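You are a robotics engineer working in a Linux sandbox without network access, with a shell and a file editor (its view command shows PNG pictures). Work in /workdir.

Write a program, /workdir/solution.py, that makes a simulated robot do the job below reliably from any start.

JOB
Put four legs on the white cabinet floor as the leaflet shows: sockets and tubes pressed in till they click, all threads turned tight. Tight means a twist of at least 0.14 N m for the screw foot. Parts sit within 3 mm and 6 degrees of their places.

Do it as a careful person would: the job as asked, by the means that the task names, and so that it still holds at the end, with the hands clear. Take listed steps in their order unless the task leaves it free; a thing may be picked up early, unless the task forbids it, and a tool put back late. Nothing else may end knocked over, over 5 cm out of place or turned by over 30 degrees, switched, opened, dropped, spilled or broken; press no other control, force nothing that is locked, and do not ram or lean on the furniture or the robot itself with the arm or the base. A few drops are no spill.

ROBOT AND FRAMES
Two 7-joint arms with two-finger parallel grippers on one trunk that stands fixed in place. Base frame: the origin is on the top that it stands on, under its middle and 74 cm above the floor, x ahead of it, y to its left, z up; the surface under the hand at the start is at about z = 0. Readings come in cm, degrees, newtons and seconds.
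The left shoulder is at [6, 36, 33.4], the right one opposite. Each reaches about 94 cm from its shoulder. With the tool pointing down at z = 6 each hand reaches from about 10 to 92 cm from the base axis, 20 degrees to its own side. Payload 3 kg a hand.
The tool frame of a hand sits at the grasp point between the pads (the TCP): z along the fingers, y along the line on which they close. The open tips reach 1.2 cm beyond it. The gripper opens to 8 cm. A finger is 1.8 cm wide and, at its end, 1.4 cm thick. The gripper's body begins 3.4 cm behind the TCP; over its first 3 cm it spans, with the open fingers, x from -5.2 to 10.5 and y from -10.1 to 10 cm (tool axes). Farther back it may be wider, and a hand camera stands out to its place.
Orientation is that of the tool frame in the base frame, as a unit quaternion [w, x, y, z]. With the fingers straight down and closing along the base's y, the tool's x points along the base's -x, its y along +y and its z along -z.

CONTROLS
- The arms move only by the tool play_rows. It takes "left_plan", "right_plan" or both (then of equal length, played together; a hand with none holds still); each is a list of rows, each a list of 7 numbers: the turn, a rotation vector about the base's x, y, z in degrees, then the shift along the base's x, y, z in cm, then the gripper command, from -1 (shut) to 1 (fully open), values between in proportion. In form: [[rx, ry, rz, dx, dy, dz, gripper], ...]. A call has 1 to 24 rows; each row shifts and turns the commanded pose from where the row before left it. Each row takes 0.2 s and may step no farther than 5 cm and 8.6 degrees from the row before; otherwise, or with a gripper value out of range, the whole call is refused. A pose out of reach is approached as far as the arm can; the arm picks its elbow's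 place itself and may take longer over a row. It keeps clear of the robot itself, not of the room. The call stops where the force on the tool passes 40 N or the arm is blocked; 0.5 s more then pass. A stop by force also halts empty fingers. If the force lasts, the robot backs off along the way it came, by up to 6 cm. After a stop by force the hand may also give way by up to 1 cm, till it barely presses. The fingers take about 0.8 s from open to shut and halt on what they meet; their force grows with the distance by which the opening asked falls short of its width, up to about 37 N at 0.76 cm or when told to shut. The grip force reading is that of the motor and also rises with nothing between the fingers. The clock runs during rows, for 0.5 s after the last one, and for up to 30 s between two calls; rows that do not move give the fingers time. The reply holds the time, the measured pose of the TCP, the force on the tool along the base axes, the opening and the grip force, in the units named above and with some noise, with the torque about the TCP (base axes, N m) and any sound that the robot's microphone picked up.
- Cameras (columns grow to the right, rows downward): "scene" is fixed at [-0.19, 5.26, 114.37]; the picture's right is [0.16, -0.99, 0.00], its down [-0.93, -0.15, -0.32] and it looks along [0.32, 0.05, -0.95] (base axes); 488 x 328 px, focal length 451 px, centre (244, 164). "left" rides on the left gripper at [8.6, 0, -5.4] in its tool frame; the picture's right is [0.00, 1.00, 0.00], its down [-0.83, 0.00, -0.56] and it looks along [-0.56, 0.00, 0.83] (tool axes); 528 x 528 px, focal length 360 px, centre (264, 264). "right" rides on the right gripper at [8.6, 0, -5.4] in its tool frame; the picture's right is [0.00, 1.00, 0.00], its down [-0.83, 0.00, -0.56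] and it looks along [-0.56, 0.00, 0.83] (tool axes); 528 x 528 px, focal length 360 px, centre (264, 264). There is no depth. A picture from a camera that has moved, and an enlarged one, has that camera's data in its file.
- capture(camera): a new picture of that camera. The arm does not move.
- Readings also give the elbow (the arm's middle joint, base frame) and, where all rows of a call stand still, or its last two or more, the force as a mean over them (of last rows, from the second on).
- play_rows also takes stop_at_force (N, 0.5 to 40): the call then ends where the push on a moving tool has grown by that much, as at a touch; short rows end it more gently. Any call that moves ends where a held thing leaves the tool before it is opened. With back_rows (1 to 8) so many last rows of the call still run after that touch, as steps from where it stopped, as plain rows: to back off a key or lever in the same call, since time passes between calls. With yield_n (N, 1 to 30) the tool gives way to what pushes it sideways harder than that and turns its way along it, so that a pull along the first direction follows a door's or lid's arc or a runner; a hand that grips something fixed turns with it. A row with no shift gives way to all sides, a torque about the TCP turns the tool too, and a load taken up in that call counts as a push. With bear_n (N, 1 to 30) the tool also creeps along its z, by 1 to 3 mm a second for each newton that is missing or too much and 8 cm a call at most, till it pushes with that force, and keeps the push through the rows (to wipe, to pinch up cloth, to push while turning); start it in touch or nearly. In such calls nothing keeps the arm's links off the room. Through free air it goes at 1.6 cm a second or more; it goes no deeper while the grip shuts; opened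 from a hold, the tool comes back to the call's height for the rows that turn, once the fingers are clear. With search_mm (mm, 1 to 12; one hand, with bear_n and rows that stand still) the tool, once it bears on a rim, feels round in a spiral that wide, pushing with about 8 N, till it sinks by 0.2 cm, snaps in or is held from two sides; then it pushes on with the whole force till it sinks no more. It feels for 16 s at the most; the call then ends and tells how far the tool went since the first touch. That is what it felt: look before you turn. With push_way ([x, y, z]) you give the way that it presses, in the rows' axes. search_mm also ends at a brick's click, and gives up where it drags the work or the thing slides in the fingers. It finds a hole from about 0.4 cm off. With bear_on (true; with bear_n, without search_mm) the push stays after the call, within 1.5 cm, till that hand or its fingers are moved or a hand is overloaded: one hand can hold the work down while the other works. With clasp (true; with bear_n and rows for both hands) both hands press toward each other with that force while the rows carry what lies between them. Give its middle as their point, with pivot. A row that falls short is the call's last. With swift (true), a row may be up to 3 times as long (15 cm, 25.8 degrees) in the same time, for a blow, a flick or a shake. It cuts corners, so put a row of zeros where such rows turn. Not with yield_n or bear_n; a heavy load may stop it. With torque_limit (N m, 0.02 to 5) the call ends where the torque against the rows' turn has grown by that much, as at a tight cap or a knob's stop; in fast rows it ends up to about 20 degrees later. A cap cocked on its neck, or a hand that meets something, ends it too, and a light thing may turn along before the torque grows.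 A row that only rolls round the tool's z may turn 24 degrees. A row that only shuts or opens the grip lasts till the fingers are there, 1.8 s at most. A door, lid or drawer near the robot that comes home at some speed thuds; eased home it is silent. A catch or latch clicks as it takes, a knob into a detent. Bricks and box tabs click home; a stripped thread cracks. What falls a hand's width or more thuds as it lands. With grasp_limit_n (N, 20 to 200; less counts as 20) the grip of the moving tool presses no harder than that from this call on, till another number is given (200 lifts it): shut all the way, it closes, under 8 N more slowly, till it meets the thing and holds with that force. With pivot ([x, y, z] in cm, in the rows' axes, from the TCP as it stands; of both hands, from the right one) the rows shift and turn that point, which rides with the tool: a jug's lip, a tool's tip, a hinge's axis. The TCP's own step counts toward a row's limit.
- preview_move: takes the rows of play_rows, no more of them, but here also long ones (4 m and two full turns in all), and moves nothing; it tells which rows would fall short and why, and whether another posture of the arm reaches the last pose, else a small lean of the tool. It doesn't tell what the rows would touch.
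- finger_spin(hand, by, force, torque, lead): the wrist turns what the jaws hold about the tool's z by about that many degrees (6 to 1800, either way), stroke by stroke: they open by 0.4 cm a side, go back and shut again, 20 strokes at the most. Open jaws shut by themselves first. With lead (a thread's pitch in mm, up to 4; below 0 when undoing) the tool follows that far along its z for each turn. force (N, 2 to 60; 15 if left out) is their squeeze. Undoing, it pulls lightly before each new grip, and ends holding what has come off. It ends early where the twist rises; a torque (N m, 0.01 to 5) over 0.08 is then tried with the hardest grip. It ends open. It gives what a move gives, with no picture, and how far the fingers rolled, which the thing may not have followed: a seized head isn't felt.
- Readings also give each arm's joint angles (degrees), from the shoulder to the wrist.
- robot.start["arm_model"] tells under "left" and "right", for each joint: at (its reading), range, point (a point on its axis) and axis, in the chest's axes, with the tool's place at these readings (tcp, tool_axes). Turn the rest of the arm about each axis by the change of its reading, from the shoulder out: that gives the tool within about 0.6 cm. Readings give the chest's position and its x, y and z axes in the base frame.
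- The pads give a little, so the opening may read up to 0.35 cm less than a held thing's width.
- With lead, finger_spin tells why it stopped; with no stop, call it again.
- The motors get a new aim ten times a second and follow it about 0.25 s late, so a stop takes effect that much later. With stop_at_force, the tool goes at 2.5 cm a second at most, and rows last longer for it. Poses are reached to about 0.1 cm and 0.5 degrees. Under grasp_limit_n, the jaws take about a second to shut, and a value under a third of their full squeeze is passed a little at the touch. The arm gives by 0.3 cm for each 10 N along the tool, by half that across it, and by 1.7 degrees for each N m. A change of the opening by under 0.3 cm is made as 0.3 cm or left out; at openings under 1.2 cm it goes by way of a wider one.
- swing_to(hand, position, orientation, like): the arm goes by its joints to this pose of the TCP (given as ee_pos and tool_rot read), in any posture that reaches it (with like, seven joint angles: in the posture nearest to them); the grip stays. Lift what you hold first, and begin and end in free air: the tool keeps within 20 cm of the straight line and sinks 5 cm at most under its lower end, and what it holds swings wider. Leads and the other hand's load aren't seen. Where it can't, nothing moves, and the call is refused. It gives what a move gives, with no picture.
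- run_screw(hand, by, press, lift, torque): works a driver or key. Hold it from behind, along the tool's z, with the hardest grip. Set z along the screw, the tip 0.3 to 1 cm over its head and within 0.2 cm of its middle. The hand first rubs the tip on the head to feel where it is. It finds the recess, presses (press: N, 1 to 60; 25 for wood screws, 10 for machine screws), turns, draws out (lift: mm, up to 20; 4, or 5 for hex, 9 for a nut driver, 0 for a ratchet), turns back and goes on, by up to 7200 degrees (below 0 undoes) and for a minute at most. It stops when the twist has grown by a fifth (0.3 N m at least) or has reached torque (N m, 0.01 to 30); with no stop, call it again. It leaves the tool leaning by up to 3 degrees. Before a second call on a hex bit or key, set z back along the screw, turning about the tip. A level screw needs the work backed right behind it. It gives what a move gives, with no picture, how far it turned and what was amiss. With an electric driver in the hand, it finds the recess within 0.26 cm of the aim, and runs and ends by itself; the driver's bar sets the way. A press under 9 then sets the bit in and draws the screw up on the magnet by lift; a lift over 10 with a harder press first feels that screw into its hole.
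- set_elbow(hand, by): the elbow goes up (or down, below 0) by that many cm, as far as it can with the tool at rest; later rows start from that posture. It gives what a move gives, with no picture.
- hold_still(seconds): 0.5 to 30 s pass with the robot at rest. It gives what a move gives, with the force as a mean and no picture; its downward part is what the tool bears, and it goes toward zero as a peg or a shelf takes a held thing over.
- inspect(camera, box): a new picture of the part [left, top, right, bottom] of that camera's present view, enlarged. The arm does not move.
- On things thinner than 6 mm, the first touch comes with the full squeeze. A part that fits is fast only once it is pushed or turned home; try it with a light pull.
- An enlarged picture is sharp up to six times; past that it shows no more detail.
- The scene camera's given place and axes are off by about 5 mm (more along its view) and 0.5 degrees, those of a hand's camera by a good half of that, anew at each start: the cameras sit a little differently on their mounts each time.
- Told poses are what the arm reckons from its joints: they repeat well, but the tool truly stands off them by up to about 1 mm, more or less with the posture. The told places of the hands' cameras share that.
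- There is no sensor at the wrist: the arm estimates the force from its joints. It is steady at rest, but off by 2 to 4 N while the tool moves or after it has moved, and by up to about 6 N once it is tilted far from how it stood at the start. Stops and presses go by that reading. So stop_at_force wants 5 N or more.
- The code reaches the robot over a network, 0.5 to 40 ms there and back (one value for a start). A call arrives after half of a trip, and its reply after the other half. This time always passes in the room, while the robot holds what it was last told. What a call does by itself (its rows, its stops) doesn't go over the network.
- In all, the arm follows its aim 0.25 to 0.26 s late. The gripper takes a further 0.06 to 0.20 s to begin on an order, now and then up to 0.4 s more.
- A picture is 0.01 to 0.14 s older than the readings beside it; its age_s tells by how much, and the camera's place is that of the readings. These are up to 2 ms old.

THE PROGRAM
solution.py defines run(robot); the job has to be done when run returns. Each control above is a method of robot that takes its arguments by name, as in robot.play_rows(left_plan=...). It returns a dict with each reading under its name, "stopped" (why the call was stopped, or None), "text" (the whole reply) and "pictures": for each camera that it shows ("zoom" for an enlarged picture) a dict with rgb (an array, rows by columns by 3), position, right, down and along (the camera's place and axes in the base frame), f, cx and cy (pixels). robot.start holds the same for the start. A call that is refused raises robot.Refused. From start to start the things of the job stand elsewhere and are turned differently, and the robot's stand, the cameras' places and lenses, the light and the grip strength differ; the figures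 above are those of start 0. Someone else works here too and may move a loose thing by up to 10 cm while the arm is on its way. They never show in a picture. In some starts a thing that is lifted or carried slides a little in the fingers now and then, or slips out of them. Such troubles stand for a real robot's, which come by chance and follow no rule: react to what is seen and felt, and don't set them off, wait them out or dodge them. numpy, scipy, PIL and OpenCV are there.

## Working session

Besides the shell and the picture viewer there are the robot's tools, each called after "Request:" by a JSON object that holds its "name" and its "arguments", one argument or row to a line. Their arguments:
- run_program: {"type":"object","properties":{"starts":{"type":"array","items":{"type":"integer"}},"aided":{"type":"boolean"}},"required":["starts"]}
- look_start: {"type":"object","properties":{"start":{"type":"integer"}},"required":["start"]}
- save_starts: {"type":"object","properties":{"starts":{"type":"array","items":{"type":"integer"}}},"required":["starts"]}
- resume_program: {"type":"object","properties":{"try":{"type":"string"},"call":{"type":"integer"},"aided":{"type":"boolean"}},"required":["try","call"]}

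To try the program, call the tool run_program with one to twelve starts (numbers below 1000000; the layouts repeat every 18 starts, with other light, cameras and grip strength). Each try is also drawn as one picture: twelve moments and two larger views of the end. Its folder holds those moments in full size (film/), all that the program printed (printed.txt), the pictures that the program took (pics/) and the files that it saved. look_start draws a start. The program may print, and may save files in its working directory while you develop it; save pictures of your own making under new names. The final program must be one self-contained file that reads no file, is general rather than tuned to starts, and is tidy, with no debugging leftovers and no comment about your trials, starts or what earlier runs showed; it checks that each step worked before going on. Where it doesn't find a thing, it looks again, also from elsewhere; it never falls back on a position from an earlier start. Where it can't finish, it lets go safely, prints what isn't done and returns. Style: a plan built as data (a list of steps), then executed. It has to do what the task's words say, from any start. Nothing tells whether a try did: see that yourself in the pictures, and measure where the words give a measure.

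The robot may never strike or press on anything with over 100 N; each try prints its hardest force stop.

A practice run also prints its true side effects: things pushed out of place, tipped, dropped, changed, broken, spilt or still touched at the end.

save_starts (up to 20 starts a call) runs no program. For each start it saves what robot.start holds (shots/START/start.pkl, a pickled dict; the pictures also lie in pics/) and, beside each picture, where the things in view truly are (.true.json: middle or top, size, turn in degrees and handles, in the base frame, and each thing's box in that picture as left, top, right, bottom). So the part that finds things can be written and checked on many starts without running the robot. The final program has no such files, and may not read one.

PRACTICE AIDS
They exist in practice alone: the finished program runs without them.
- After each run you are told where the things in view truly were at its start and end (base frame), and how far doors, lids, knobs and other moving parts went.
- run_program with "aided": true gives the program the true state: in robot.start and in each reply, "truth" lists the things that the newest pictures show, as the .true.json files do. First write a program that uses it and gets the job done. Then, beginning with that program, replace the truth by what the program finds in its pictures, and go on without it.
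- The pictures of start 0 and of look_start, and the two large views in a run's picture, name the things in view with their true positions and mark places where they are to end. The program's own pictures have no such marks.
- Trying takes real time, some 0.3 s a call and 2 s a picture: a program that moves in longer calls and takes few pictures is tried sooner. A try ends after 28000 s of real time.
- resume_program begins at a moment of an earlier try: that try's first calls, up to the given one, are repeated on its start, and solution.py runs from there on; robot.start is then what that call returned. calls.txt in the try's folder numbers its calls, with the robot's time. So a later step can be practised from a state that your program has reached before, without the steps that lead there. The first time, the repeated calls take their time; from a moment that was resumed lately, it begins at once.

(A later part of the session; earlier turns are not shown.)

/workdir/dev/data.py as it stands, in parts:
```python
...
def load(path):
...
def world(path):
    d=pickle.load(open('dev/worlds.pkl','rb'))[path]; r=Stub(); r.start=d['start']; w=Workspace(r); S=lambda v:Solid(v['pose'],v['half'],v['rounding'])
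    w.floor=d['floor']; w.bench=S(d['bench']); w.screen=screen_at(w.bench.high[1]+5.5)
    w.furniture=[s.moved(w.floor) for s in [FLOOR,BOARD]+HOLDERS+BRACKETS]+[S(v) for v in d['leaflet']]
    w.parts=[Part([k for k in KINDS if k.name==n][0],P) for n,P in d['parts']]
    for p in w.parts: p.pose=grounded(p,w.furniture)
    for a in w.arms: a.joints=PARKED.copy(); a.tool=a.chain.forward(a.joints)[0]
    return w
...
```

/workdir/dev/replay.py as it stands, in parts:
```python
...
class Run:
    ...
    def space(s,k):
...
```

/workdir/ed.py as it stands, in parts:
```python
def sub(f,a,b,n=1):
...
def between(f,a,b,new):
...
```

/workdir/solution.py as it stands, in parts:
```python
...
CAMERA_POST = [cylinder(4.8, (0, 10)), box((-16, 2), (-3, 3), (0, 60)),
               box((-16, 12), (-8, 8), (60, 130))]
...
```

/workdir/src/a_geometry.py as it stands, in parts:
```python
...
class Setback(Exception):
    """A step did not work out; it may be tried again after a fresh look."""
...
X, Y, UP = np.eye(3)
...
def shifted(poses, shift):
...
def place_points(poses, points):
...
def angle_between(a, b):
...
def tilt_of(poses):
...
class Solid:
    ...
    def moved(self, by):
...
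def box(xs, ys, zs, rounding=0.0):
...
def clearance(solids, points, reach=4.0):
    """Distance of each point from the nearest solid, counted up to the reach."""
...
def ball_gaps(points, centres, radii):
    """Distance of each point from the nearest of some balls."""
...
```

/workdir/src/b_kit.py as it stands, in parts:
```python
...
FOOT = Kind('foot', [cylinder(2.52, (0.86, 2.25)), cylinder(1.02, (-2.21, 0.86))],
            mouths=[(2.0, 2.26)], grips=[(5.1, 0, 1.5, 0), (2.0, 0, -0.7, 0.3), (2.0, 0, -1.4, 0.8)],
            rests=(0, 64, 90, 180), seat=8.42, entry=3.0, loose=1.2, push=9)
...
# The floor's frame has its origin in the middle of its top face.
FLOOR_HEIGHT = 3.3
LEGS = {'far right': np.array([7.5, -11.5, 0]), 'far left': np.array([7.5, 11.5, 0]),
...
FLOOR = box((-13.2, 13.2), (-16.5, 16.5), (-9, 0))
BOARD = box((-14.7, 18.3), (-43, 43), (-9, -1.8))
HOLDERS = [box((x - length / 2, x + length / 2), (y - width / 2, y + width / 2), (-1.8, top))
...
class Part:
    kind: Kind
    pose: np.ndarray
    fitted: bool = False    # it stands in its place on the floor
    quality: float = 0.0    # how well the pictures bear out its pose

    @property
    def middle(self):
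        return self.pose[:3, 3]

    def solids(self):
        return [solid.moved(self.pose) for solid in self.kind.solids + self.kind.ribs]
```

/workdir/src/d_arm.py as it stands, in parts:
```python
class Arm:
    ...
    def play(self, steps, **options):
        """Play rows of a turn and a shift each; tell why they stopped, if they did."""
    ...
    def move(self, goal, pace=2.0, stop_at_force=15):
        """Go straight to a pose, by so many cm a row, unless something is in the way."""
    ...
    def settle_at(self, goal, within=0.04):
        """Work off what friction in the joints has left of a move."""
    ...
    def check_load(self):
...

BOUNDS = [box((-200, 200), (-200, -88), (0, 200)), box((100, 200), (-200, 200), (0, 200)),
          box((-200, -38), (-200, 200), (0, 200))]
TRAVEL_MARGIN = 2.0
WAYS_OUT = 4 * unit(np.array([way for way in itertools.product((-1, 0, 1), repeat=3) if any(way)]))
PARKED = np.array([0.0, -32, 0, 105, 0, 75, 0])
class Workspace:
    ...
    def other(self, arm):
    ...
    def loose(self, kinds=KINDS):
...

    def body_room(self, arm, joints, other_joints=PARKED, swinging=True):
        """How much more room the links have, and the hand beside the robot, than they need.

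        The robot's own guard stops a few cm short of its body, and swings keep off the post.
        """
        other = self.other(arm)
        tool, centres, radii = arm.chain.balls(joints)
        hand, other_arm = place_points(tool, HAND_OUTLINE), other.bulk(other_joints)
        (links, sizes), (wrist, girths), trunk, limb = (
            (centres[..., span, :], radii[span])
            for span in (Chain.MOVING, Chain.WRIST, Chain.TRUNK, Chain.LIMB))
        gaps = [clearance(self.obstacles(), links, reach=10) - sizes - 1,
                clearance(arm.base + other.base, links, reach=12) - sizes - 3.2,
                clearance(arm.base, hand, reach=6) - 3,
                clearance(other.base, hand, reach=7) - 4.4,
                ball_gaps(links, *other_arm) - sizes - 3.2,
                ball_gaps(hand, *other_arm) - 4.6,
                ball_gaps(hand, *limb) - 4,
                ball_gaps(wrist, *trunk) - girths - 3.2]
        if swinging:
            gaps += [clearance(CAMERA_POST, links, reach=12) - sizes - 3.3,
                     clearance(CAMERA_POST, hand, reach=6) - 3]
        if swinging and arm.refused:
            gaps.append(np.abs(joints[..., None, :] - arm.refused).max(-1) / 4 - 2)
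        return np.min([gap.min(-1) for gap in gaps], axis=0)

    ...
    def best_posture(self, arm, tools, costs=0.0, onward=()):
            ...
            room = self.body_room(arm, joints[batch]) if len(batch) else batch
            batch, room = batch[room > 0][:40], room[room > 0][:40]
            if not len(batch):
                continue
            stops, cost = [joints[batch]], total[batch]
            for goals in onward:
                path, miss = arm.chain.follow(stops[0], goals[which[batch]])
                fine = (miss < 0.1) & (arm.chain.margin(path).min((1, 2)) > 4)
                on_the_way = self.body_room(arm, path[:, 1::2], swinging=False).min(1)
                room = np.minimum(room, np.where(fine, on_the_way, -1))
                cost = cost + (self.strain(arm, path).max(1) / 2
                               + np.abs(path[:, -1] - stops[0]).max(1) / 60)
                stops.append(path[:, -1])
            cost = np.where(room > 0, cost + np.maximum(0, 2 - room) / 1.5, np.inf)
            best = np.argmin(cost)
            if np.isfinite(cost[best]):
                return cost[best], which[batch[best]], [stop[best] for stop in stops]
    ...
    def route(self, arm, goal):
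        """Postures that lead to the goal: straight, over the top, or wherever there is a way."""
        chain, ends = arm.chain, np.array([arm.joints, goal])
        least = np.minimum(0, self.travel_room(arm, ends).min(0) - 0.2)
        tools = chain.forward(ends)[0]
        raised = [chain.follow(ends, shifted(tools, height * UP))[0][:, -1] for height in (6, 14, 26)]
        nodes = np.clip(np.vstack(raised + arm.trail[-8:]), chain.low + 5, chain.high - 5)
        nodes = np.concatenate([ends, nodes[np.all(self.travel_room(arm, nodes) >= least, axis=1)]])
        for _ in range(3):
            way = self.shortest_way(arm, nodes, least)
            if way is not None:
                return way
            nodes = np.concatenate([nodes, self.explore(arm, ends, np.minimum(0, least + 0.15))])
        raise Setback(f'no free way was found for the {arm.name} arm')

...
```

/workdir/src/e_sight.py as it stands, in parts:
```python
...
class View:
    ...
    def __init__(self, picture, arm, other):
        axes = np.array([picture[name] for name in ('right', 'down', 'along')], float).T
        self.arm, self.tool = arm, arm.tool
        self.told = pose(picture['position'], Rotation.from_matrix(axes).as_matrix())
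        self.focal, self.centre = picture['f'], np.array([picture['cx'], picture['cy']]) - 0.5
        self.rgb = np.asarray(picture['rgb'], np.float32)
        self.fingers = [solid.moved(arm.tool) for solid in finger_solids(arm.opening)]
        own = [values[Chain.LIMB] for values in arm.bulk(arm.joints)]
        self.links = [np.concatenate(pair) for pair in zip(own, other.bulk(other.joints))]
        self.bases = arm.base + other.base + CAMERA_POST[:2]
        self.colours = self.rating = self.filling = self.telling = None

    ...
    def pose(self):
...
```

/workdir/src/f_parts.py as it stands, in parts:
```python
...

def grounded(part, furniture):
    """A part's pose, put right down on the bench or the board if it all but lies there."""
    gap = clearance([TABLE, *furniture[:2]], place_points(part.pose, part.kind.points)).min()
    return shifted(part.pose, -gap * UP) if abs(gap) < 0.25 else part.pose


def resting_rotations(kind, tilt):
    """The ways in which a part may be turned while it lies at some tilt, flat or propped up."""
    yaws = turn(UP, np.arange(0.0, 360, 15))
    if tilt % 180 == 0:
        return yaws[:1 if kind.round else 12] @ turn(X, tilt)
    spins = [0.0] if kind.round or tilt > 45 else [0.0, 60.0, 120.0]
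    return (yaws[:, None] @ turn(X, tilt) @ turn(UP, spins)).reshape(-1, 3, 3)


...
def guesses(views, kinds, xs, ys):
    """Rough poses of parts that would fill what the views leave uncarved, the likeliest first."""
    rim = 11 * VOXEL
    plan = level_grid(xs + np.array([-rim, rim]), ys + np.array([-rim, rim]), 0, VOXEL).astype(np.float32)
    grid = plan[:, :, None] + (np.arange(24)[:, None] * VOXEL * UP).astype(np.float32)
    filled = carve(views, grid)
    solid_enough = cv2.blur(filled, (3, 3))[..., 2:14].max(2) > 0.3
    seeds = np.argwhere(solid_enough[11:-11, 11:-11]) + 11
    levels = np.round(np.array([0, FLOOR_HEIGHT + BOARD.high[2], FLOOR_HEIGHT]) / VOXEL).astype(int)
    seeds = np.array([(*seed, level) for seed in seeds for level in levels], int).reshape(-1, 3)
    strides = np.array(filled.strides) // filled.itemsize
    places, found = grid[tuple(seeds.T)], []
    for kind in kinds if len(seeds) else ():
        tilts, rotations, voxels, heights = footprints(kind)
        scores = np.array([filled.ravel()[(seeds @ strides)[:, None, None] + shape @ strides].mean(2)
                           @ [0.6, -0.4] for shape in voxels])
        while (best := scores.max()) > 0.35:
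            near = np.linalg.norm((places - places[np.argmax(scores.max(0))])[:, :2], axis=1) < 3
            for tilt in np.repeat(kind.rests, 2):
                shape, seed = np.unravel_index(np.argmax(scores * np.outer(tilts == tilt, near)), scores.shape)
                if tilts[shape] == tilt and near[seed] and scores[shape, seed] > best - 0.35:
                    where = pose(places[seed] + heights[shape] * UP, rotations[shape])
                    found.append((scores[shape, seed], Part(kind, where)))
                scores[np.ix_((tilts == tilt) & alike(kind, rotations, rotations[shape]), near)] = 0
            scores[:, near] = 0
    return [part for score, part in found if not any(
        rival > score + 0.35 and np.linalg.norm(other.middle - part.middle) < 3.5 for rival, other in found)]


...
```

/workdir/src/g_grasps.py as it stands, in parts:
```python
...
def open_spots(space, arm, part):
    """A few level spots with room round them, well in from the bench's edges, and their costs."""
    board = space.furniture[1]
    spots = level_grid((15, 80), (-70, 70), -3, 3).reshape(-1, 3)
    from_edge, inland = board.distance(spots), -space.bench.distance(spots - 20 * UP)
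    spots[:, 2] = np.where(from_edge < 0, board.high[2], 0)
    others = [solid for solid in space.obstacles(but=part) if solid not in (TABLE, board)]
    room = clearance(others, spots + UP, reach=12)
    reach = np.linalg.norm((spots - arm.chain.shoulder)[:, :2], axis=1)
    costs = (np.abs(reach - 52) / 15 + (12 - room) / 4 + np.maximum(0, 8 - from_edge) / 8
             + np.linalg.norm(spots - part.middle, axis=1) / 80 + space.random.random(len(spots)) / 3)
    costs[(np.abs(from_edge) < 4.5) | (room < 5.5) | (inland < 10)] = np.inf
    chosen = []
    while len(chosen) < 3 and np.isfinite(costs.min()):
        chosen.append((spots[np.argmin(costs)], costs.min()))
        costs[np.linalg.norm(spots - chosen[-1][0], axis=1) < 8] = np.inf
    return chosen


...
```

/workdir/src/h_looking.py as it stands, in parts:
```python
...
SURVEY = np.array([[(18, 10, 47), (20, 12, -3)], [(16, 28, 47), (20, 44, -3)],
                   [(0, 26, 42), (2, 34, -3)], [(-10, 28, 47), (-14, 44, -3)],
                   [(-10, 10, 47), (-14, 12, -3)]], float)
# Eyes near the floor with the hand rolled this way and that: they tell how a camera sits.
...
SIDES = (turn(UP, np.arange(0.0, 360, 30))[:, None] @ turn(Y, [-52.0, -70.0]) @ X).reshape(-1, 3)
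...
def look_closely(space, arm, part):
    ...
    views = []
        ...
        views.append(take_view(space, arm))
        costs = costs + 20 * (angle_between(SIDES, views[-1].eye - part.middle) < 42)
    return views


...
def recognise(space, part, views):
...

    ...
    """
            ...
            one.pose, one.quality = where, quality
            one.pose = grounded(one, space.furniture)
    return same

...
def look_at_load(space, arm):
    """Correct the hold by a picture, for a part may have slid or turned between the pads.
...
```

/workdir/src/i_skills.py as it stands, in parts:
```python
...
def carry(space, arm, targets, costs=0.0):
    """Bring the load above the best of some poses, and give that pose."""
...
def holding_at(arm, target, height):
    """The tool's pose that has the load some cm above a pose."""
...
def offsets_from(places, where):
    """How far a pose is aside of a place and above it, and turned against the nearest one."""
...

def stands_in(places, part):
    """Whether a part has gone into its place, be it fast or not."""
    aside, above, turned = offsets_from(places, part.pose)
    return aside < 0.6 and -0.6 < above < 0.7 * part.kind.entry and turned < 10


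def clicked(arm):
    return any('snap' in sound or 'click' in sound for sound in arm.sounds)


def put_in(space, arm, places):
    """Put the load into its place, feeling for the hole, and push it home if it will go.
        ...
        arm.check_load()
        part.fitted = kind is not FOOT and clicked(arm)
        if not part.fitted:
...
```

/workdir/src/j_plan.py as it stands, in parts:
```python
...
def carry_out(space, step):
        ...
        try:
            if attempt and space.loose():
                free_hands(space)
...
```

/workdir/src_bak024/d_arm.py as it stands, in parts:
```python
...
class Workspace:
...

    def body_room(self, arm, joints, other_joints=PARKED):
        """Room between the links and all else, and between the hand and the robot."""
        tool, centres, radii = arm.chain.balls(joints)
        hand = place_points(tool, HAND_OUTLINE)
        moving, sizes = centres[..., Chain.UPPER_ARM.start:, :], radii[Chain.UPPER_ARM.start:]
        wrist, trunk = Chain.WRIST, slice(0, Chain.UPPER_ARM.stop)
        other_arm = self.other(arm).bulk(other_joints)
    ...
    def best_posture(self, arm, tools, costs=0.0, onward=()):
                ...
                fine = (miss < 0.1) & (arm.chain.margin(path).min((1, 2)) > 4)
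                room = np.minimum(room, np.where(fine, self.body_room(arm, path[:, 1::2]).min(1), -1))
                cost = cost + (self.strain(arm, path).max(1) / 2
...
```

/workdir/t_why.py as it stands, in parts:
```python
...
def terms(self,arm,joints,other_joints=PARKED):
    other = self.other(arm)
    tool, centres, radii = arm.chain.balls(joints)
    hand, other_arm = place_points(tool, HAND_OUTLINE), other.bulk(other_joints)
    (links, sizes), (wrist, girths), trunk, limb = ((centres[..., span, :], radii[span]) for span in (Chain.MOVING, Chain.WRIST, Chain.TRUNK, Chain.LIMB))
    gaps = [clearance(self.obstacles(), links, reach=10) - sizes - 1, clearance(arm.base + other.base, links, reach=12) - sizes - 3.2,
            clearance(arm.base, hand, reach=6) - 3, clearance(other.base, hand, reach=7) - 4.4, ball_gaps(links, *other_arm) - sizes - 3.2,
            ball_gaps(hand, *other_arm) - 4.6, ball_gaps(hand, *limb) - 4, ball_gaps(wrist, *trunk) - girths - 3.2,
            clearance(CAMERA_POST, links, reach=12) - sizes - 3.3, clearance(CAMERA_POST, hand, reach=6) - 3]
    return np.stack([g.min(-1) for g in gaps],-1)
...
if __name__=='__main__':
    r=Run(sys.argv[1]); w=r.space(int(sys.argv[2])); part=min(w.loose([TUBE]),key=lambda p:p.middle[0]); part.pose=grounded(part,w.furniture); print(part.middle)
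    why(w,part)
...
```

```bash
cd /workdir && python - <<'E'
from ed import *
# post and bounds
sub('e_sight.py',"CAMERA_POST[:2]","CAMERA_POST")
between('d_arm.py',"BOUNDS = [","TRAVEL_MARGIN","""# The arms stay over the bench, under the head of the post, and do not reach round behind it.
BOUNDS = [box((-200, 200), (-200, -88), (0, 200)), box((100, 200), (-200, 200), (0, 200)),
          box((-200, -38), (-200, 200), (0, 200)), box((-200, 5), (-10, 10), (75, 200)),
          box((-200, -10), (-1, 1), (0, 200))]
""")
between('d_arm.py',"    def body_room(","        other = self.other(arm)\n        tool, centres",'''    def body_room(self, arm, joints, other_joints=PARKED):
        """How much more room the links have, and the hand beside the robot, than they need.

        The robot's own guard stops an arm a few cm short of either arm.
        """
''')
between('d_arm.py',"                clearance(arm.base + other.base, links","        return np.min([gap.min(-1)",'''                clearance(CAMERA_POST, links, reach=11) - sizes - 2,
                clearance(arm.base + other.base, links, reach=12) - sizes - 3.2,
                clearance(arm.base, hand, reach=6) - 3,
                clearance(other.base, hand, reach=7) - 4.4,
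                ball_gaps(links, *other_arm) - sizes - 3.2,
                ball_gaps(hand, *other_arm) - 4.6,
                ball_gaps(hand, *limb) - 4,
                ball_gaps(wrist, *trunk) - girths - 3.2]
        if arm.refused:
            gaps.append(np.abs(joints[..., None, :] - arm.refused).max(-1) / 4 - 2)
''')
sub('d_arm.py',"path[:, 1::2], swinging=False)","path[:, 1::2])")
sub('d_arm.py',"        raise Setback(f'no free way was found","        arm.refused.append(goal)\n        raise Setback(f'no free way was found")
# looking
sub('h_looking.py',"""                   [(0, 26, 42), (2, 34, -3)], [(-10, 28, 47), (-14, 44, -3)],
                   [(-10, 10, 47), (-14, 12, -3)]], float)""","""                   [(22, 38, 47), (28, 48, -3)], [(0, 26, 42), (2, 34, -3)],
                   [(-10, 28, 47), (-14, 44, -3)], [(-10, 10, 47), (-14, 12, -3)]], float)""")
sub('h_looking.py',"costs + 20 * (angle_between(SIDES, views[-1].eye - part.middle) < 42)","costs + np.maximum(0, 45 - angle_between(SIDES, views[-1].eye - part.middle)) / 4")
sub('h_looking.py',"grounded(one, space.furniture)","grounded(one)")
between('f_parts.py',"def grounded(","def resting_rotations",'''def grounded(part):
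    """A part's pose, put right down on the bench or the board if it all but lies there.

    On the board the holders may bear it up a little, as they do with an upright part.
    """
    lowest = place_points(part.pose, part.kind.points)[:, 2].min()
    for level, doubt in ((0, 0.7), (BOARD_HEIGHT, 0.25 if tilt_of(part.pose) > 10 else 0)):
        if abs(lowest - level) < doubt:
            return shifted(part.pose, (level - lowest) * UP)
    return part.pose


''')
sub('f_parts.py',"FLOOR_HEIGHT + BOARD.high[2], FLOOR_HEIGHT","BOARD_HEIGHT, FLOOR_HEIGHT")
sub('b_kit.py',"FLOOR_HEIGHT = 3.3","BOARD_HEIGHT, FLOOR_HEIGHT = 1.5, 3.3")
sub('b_kit.py',"(-9, -1.8))","(-9, BOARD_HEIGHT - FLOOR_HEIGHT))")
sub('b_kit.py',"""    def solids(self):
        return [solid.moved(self.pose)""","""    @property
    def tip(self):
        \"\"\"The middle of the end that goes in first.\"\"\"
        return self.middle + self.kind.points[:, 2].min() * self.pose[:3, 2]

    def solids(self):
        return [solid.moved(self.pose)""")
sub('g_grasps.py',"np.where(from_edge < 0, board.high[2], 0)","np.where(from_edge < 0, BOARD_HEIGHT, 0)")
sub('./dev/data.py',"grounded(p,w.furniture)","grounded(p)")
sub('./t_why.py',"grounded(part,w.furniture)","grounded(part)")
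# fitting
between('i_skills.py',"def stands_in(","def clicked",'''def stands_in(places, part):
    """Whether a part has gone into its place, be it fast or not."""
    _, above, turned = offsets_from(places, part.pose)
    aside = np.linalg.norm((part.tip - places[0, :3, 3])[:2])
    return aside < 0.6 and -0.6 < above < 0.7 * part.kind.entry and turned < 14


''')
between('i_skills.py',"def put_in(","        part.fitted = kind is not FOOT",'''def push_in(arm, places, target):
    """Lower the load, feel for the hole if it meets a rim, and push it straight in."""
    part, kind = arm.load, arm.load.kind
    arm.move(holding_at(arm, target, kind.loose - 0.3), pace=0.25, stop_at_force=6)
    arm.check_load()
    if offsets_from(places, part.pose)[1] > 0.55 * kind.entry:
        arm.play(np.zeros((3, 6)), bear_n=10, search_mm=4, push_way=[0, 0, -1])
        arm.check_load()
    # A tilted part would bind, so it is set upright over the spot that its tip has found.
    found = shifted(target, (part.tip - target[:3, 3]) * [1, 1, 0])
    arm.move(holding_at(arm, found, offsets_from(places, part.pose)[1]))
    if stands_in(places, part):
        arm.move(holding_at(arm, found, kind.loose - 1.3), pace=0.12, stop_at_force=kind.push)
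    arm.check_load()


def put_in(space, arm, places):
    """Put the load into its place, and push it home if it will go.

    What has gone in part of the way is let go: if it binds, a pull would lift the floor.
    """
    part, kind = arm.load, arm.load.kind
    for _ in range(3):
        target = carry(space, arm, places)
        for _ in range(3):
            arm.move(holding_at(arm, target, kind.entry + 0.7))
            if look_at_load(space, arm) < 0.2:
                break
        arm.settle_at(holding_at(arm, target, kind.entry + 0.5))
        arm.sounds.clear()
        push_in(arm, places, target)
''')
sub('j_plan.py',"if attempt and space.loose():","if attempt and space.parts:")
E
./show.sh 031_start121 740 783 200; grep -B30 "SETBACK in screw_tight" runs/031_start122/log.txt | cut -c1-170
```

```text
 776.8 spin right [ 26. 4. 10. 149. -1. 28. -10.] 13.54 ['fingers rolled: 346.0']
 782.1 check_in_place -> ([79], 'foot [41.18 -9.61 11.76] t2 q0.89', array([0.13, 0.04, 2.05]), 'err [-0.02 -0.11 0.06] tilt 2.1/0')
 782.1 fit_part ======== foot [ 7.5 11.5 0. ] call 420
 782.1 next_grasp -> right foot [ 46.79 -22.66 3.74] t2 q0.66 fit c0.8 w5.1 z1.5 s0.0 p0 slant2 o7.3
 782.1 OFF POSTURE [ 20. 0. 7. 140. -16. 57. 5.] [ -2. 0. 29. 140. -16. 57. 5.]
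 782.1 OFF POSTURE [ 20. 0. 7. 140. -16. 57. 5.] [ -2. 0. 29. 140. -16. 57. 5.]
 782.1 OFF POSTURE [ 20. 0. 7. 140. -16. 57. 5.] [ -2. 0. 29. 140. -16. 57. 5.]
 782.1 OFF POSTURE [ 20. 0. 7. 140. -16. 57. 5.] [ -2. 0. 29. 140. -16. 57. 5.]
 782.1 SETBACK in reach_for : the right arm refused the ways that were planned view 79 call 424
 782.1 survey 
 846.9    look_at_load -> v118 moved 0.09 hold [0.07 0.   2.26] axis [ 0. -0. -1.] q0.91 err [-0.06 -0.05  0.01] tilt 0.9/1 (0.2s cpu)
 846.9    let go tube [26.04  0.35  8.41] t1 q0.66 tool [26.03  0.25 10.67]
 852.2   put_in -> (False, 'tube [26.18  0.47  8.42] t0 q0.66') (1.4s cpu)
 852.2   press_home 
 855.2    check_in_place -> ([119], 'tube [26.12  0.47  8.49] t0 q0.99', array([0.07, 0.19, 0.37]), 'err [ 0.02 -0.03  0.09] tilt 0.4/0') (0.0s cpu)
 860.8    . play_r [6] [26.22  0.39 13.76] F [ 0.5 -0.4  0.7] o1.44 ['stopped in row 10 (left hand): felt']
 864.5    . play_r [40] [26.25  0.39 13.63] F [ 2.1 -0.6  1.5] o1.44 ['heard: snap', 'stopped in row 16 (left hand): the force on the tool passed its limit ']
 868.0  fit_part ======== foot [  7.5 -11.5   0. ] call 541
 868.0    next_grasp -> left foot [50.78 51.37  3.54] t4 q0.52 fit c0.9 w5.1 z1.5 s0.0 p0 slant4 o7.3 (3.7s cpu)
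 878.6    recognise -> (np.True_, [120, 121], 'foot [50.79 51.25  3.77] t4 q0.65', 'err [ 0.19 -0.15 -0.03] tilt 3.8/0', 'last 0.60') (0.5s cpu)
 884.4    recognise -> (np.True_, [120, 121, 122], 'foot [50.78 51.26  3.75] t2 q0.64', 'err [ 0.18 -0.14 -0.05] tilt 2.4/0', 'last 0.56') (0.7s cpu)
 884.4   pick_up left foot [50.78 51.26  3.75] t2 q0.64 fit c0.9 w5.1 z1.5 s0.0 p0 slant2 o7.3
 892.4    shut o5.11
 895.7   pick_up -> o5.11 (0.0s cpu)
 903.9     look_at_load -> v123 moved 0.06 hold [0.04 0.   1.8 ] axis [-0.01 -0.01 -1.  ] q0.85 err [-0.1  -0.03 -0.05] tilt 0.6/2 (0.4s cpu)
 907.0    look_at_load -> v124 moved 0.05 hold [0.06 0.   1.76] axis [-0.01 -0.   -1.  ] q0.74 err [-0.14 -0.07 -0.04] tilt 0.2/2 (0.5s cpu)
 910.8    . play_r [6] [41.11  0.35 16.23] F [0.2 0.  0.3] o5.11 ['stopped in row 6 (left hand): felt']
 913.8    . play_r [9, 4] [41.08  0.38 14.66] F [0.6 1.6 0.9] o5.11 ['the left went: [-0.05, 0.0, -1.56]', 'stopped in row 3 (left hand): it sank and bears again, or is h
 914.8    look_at_load -> v125 moved 0.04 hold [0.02 0.   1.75] axis [-0.01 -0.   -1.  ] q0.78 err [-0.14 -0.1   0.01] tilt 0.8/0 (0.5s cpu)
 914.8    let go foot [41.06  0.4  12.91] t1 q0.64 tool [41.08  0.38 14.66]
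 919.6   put_in -> (False, 'foot [41.18  0.44 12.92] t0 q0.64') (1.8s cpu)
 919.6   screw_tight 
 922.7    check_in_place -> ([126], 'foot [41.12  0.48 12.94] t2 q0.83', array([0.08, 1.22, 1.55]), 'err [-0.08 -0.02  0.04] tilt 1.5/0') (0.0s cpu)
 969.5    spin left [ 34.  11.  11. 137.  -3.  32. -88.] 14.2 ['fingers rolled: 540.0']
 977.7    check_in_place -> ([127], 'foot [41.16  0.47 12.49] t2 q0.86', array([0.04, 0.77, 1.53]), 'err [-0.04 -0.03 -0.01] tilt 1.5/0') (0.0s cpu)
1026.9    spin left [ 34.  11.  11. 138.  -4.  32. -87.] 13.85 ['fingers rolled: 540.0']
1031.2    OFF POSTURE [ 56.   2. -11. 136.   0.  42. -90.] [ 78.   2. -33. 136.   2.  42. -91.]
1031.2    OFF POSTURE [ 56.   2. -11. 136.   0.  42. -90.] [ 78.   2. -33. 136.   2.  42. -91.]
1031.2    OFF POSTURE [ 56.   2. -11. 136.   0.  42. -90.] [ 78.   2. -33. 136.   2.  42. -91.]
1031.2    OFF POSTURE [ 56.   2. -11. 136.   0.  42. -90.] [ 78.   2. -33. 136.   2.  42. -91.]
1031.2    SETBACK in screw_tight : the left arm refused the ways that were planned view 127 call 601
```

```bash
cd /workdir && ls && wc -l src/*.py && cat build.py && cat dev/trace.py
```

```text
a.txt
a2.txt
b.txt
b2.txt
build.py
dev
ed.py
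mkresume.py
mont.py
pics
runs
shots
show.sh
solution.py
src
src_bak024
src_bak027
src_bak031
start0
t.py
t2.py
t_all.sh
t_close.py
t_col.py
t_cov.py
t_dims.py
t_dry.py
t_held.py
t_ins.py
t_kin.py
t_park.py
t_plan.py
t_reach.py
t_surv.py
t_why.py
tab.py
   180 src/a_geometry.py
   103 src/b_kit.py
   157 src/c_body.py
   343 src/d_arm.py
   224 src/e_sight.py
   262 src/f_parts.py
   249 src/g_grasps.py
   196 src/h_looking.py
   293 src/i_skills.py
    82 src/j_plan.py
  2089 total
import sys,glob
def lib(): return ''.join(open(f).read() for f in sorted(glob.glob('/workdir/src/*.py')))
if __name__=='__main__':
    open('/workdir/solution.py','w').write(lib()+''.join('\n\n'+open(f).read() for f in sys.argv[1:]))
import pickle, time, sys, traceback
np.set_printoptions(suppress=True,precision=2,linewidth=200)
T={'t':0,'views':[],'n':0,'truth':[],'f':None,'depth':0}
def log(*a):
    if T['f'] is None: T['f']=open('log.txt','w')
    print('%6.1f %s'%(T['t'],' '*T['depth']),*a,file=T['f'],flush=True)
def pd(p): return '%s %s t%d q%.2f'%(p.kind.name,p.middle,round(tilt_of(p.pose)),p.quality)
def td(p):
    ts=[t for t in T['truth'] if t['name'].endswith(p.kind.name)]
    if not ts: return ''
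    t=min(ts,key=lambda t:np.linalg.norm(p.middle-t['centre']))
    return 'err %s tilt %.1f/%s'%(p.middle-t['centre'],tilt_of(p.pose),t['tilt'])
def gd(g):
    if not g: return '-'
    if g.stroke is not None: return '%s %s SHOVE c%.1f by %s from %s'%(g.arm.name,pd(g.part),g.cost,g.stroke,(g.part.pose@g.tool)[:3,3]-g.part.middle)
    W=g.part.pose@g.tool; G=np.linalg.inv(g.hold); k=np.hypot(*G[:2,3])/max(np.hypot(*G[:2,2]),1e-6) if np.hypot(*G[:2,2])>0.01 else .3
    return '%s %s %s c%.1f w%.1f z%.1f s%.1f p%d slant%d o%.1f'%(g.arm.name,pd(g.part),'fit' if g.fitting else 'ASIDE',g.cost,g.width,G[2,3]+k*G[2,2],k-.3,round(angle_between(G[:3,2],-UP)*np.sign(G[2,0]+1e-6)),round(angle_between(W[:3,2],-UP)),g.opening)
_call=Arm.call
def call(self,control,**k):
    r=_call(self,control,**k); T['t']=r.get('time',T['t']); T['n']+=1
    ex=[l for l in r.get('text','').splitlines() if l.startswith(('heard','stopped','fingers','strokes')) or 'since' in l]
    opts={a:b for a,b in k.items() if a not in('left_plan','right_plan','hand','position','orientation','like','seconds')}
    if control=='finger_spin': log('spin',self.name,self.joints.round(),self.tool[2,3].round(2),[l[:110] for l in r['text'].splitlines() if 'roll' in l][:1])
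    elif ex or r.get('stopped'):
        log('.',control[:6],list(opts.values())[:2],self.tool[:3,3],'F',self.force,'o%.2f'%self.opening,[e.replace('the force on the tool changed by as much as was asked','felt').replace('tool went since the first touch','went').split(';')[0][:70] for e in ex] or r.get('stopped') or '')
    return r
Arm.call=call
_sw=Arm.swing
def swing(self,q):
    q0=self.joints; ok=_sw(self,q); T['n']+=ok
    if not ok: log('REFUSED',q0.round(),q.round())
    elif np.abs(self.joints-q).max()>20: log('OFF POSTURE',self.joints.round(),q.round())
    return ok
Arm.swing=swing
def snapshot(space):
    S=lambda s:s and (s.pose,s.half,s.rounding)
    return dict(floor=space.floor,bench=S(space.bench),screen=S(space.screen),furniture=[S(s) for s in space.furniture],leaflet=[S(s) for s in space.leaflet],misses=list(space.misses),
        parts=[(p.kind.name,p.pose.copy(),p.fitted,p.quality) for p in space.parts],
        arms=[dict(joints=a.joints,tool=a.tool,opening=a.opening,camera_error=a.camera_error,white=a.white,hold=a.hold,gripped=a.gripped,grip=a.grip,load=space.parts.index(a.load) if a.load in space.parts else None) for a in space.arms])
class Spy:
    def __init__(s,r): s.r=r
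    def __getattr__(s,n): return getattr(s.r,n)
    def capture(s,**k):
        r=s.r.capture(**k); T['n']+=1; T['truth']=r.get('truth') or []; T['pic']={a:b for a,b in r['pictures'][k['camera']].items() if a!='rgb'}; return r
_take=take_view
def take_view(space,arm):
    v=_take(space,arm); v.k=len(T['views'])
    T['views'].append(dict(by=sys._getframe(1).f_code.co_name,arm=arm.name,pic=T['pic'],truth=T['truth'],state=snapshot(space),t=T['t'],n=T['n']))
    return v
def wrap(name,before=None,after=None):
    f=globals()[name]
    def g(*a,**k):
        if before: log(name,before(*a,**k))
        t0=time.process_time(); T['depth']+=1
        try: r=f(*a,**k)
        except Setback as e:
            if not hasattr(e,'told'): e.told=1; log('SETBACK in',name,':',e,'view',len(T['views'])-1,'call',T['n'])
            raise
        finally: T['depth']-=1
        if after: log(name,'->',after(r,*a,**k),'(%.1fs cpu)'%(time.process_time()-t0))
        return r
    globals()[name]=g
    for s in PLAN:
        if s.action is f: s.action=g
        s.arguments=tuple(g if x is f else x for x in s.arguments)
wrap('note_parts',after=lambda r,space,views:'views %s\n'%[v.k for v in views]+'\n'.join('            '+pd(p) for p in space.loose()))
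wrap('calibrate',after=lambda r,views,fl:(r[0][:3,3],len(r[1]),np.std(r[1]).round(2)))
wrap('next_grasp',after=lambda r,*a:gd(r))
wrap('recognise',after=lambda r,space,part,views:(r,[v.k for v in views],pd(part),td(part),'last %.2f'%fit(part,views[-1:],space.things(but=part),reaches=(0.2,))[1]))
wrap('reach_for')
_mv=Arm.move
def move(self,goal,*a,**k):
    r=_mv(self,goal,*a,**k); who=sys._getframe(1).f_code.co_name
    if who=='ease': log('EASE',self.joints.round())
    elif not r and not self.is_at(goal,0.45): log('SHORT',who,self.name,difference(self.tool,goal)[0],self.joints.round())
    return r
Arm.move=move
_ot=Arm.open_to
def open_to(self,w):
    _ot(self,w)
    if w==0: log('shut o%.2f'%self.opening)
Arm.open_to=open_to
wrap('pick_up',before=lambda space,g:gd(g),after=lambda r,space,g:'o%.2f'%g.arm.opening)
def lad(r,space,arm):
    T['views'][-1]['hold']=arm.hold
    v=T['last']; return 'SLID '*(arm.gripped is arm.hold)+'v%d moved %.2f hold %s axis %s q%.2f %s'%(len(T['views'])-1,r,arm.hold[:3,3],arm.hold[:3,2],fit(arm.load,[v],space.things(),reaches=(0.2,),by_colour=False)[1],td(arm.load))
_t2=take_view
def take_view(space,arm):
    T['last']=_t2(space,arm); T['views'][-1]['by']=sys._getframe(1).f_code.co_name; return T['last']
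wrap('look_at_load',after=lad)
wrap('shove',before=lambda space,g:gd(g)); wrap('carry'); wrap('lay_aside',before=lambda *a:'',after=lambda r,*a:'')
_db=draw_back
def draw_back(arm,opening):
    if arm.load: log('let go',pd(arm.load),'tool',arm.tool[:3,3]); T['views'][-1].setdefault('letgo',[]).append((arm.tool,arm.hold))
    _db(arm,opening)
wrap('put_in',after=lambda r,*a:(r.fitted,pd(r)))
wrap('check_in_place',after=lambda r,space,part,places,views:([v.k for v in views],pd(part),np.array(offsets_from(places,part.pose)),td(part)))
wrap('press_home',before=lambda *a:''); wrap('screw_tight',before=lambda *a:'')
wrap('fit_part',before=lambda space,kind,leg,f:'======== %s %s call %d'%(kind.name,leg,T['n']))
_of=offsets_from
def offsets_from(places,where):
    r=_of(places,where)
    if sys._getframe(1).f_code.co_name=='check_legs': log('final',where[:3,3],np.array(r),'q%.2f'%sys._getframe(1).f_locals['quality'])
    return r
wrap('check_legs',before=lambda *a:'',after=lambda *a:'ok'); wrap('survey',before=lambda *a:'')
wrap('take_bearings',after=lambda r,space:(space.bench.low,space.bench.high))
_run=run
def run(robot):
    try: _run(Spy(robot))
    except Exception: log(traceback.format_exc()); print(traceback.format_exc())
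    finally:
        log('END cpu %.0f'%time.process_time(),'views',len(T['views']))
        pickle.dump(dict(start={k:v for k,v in robot.start.items() if k!='pictures'},views=T['views']),open('trace.pkl','wb'))
```

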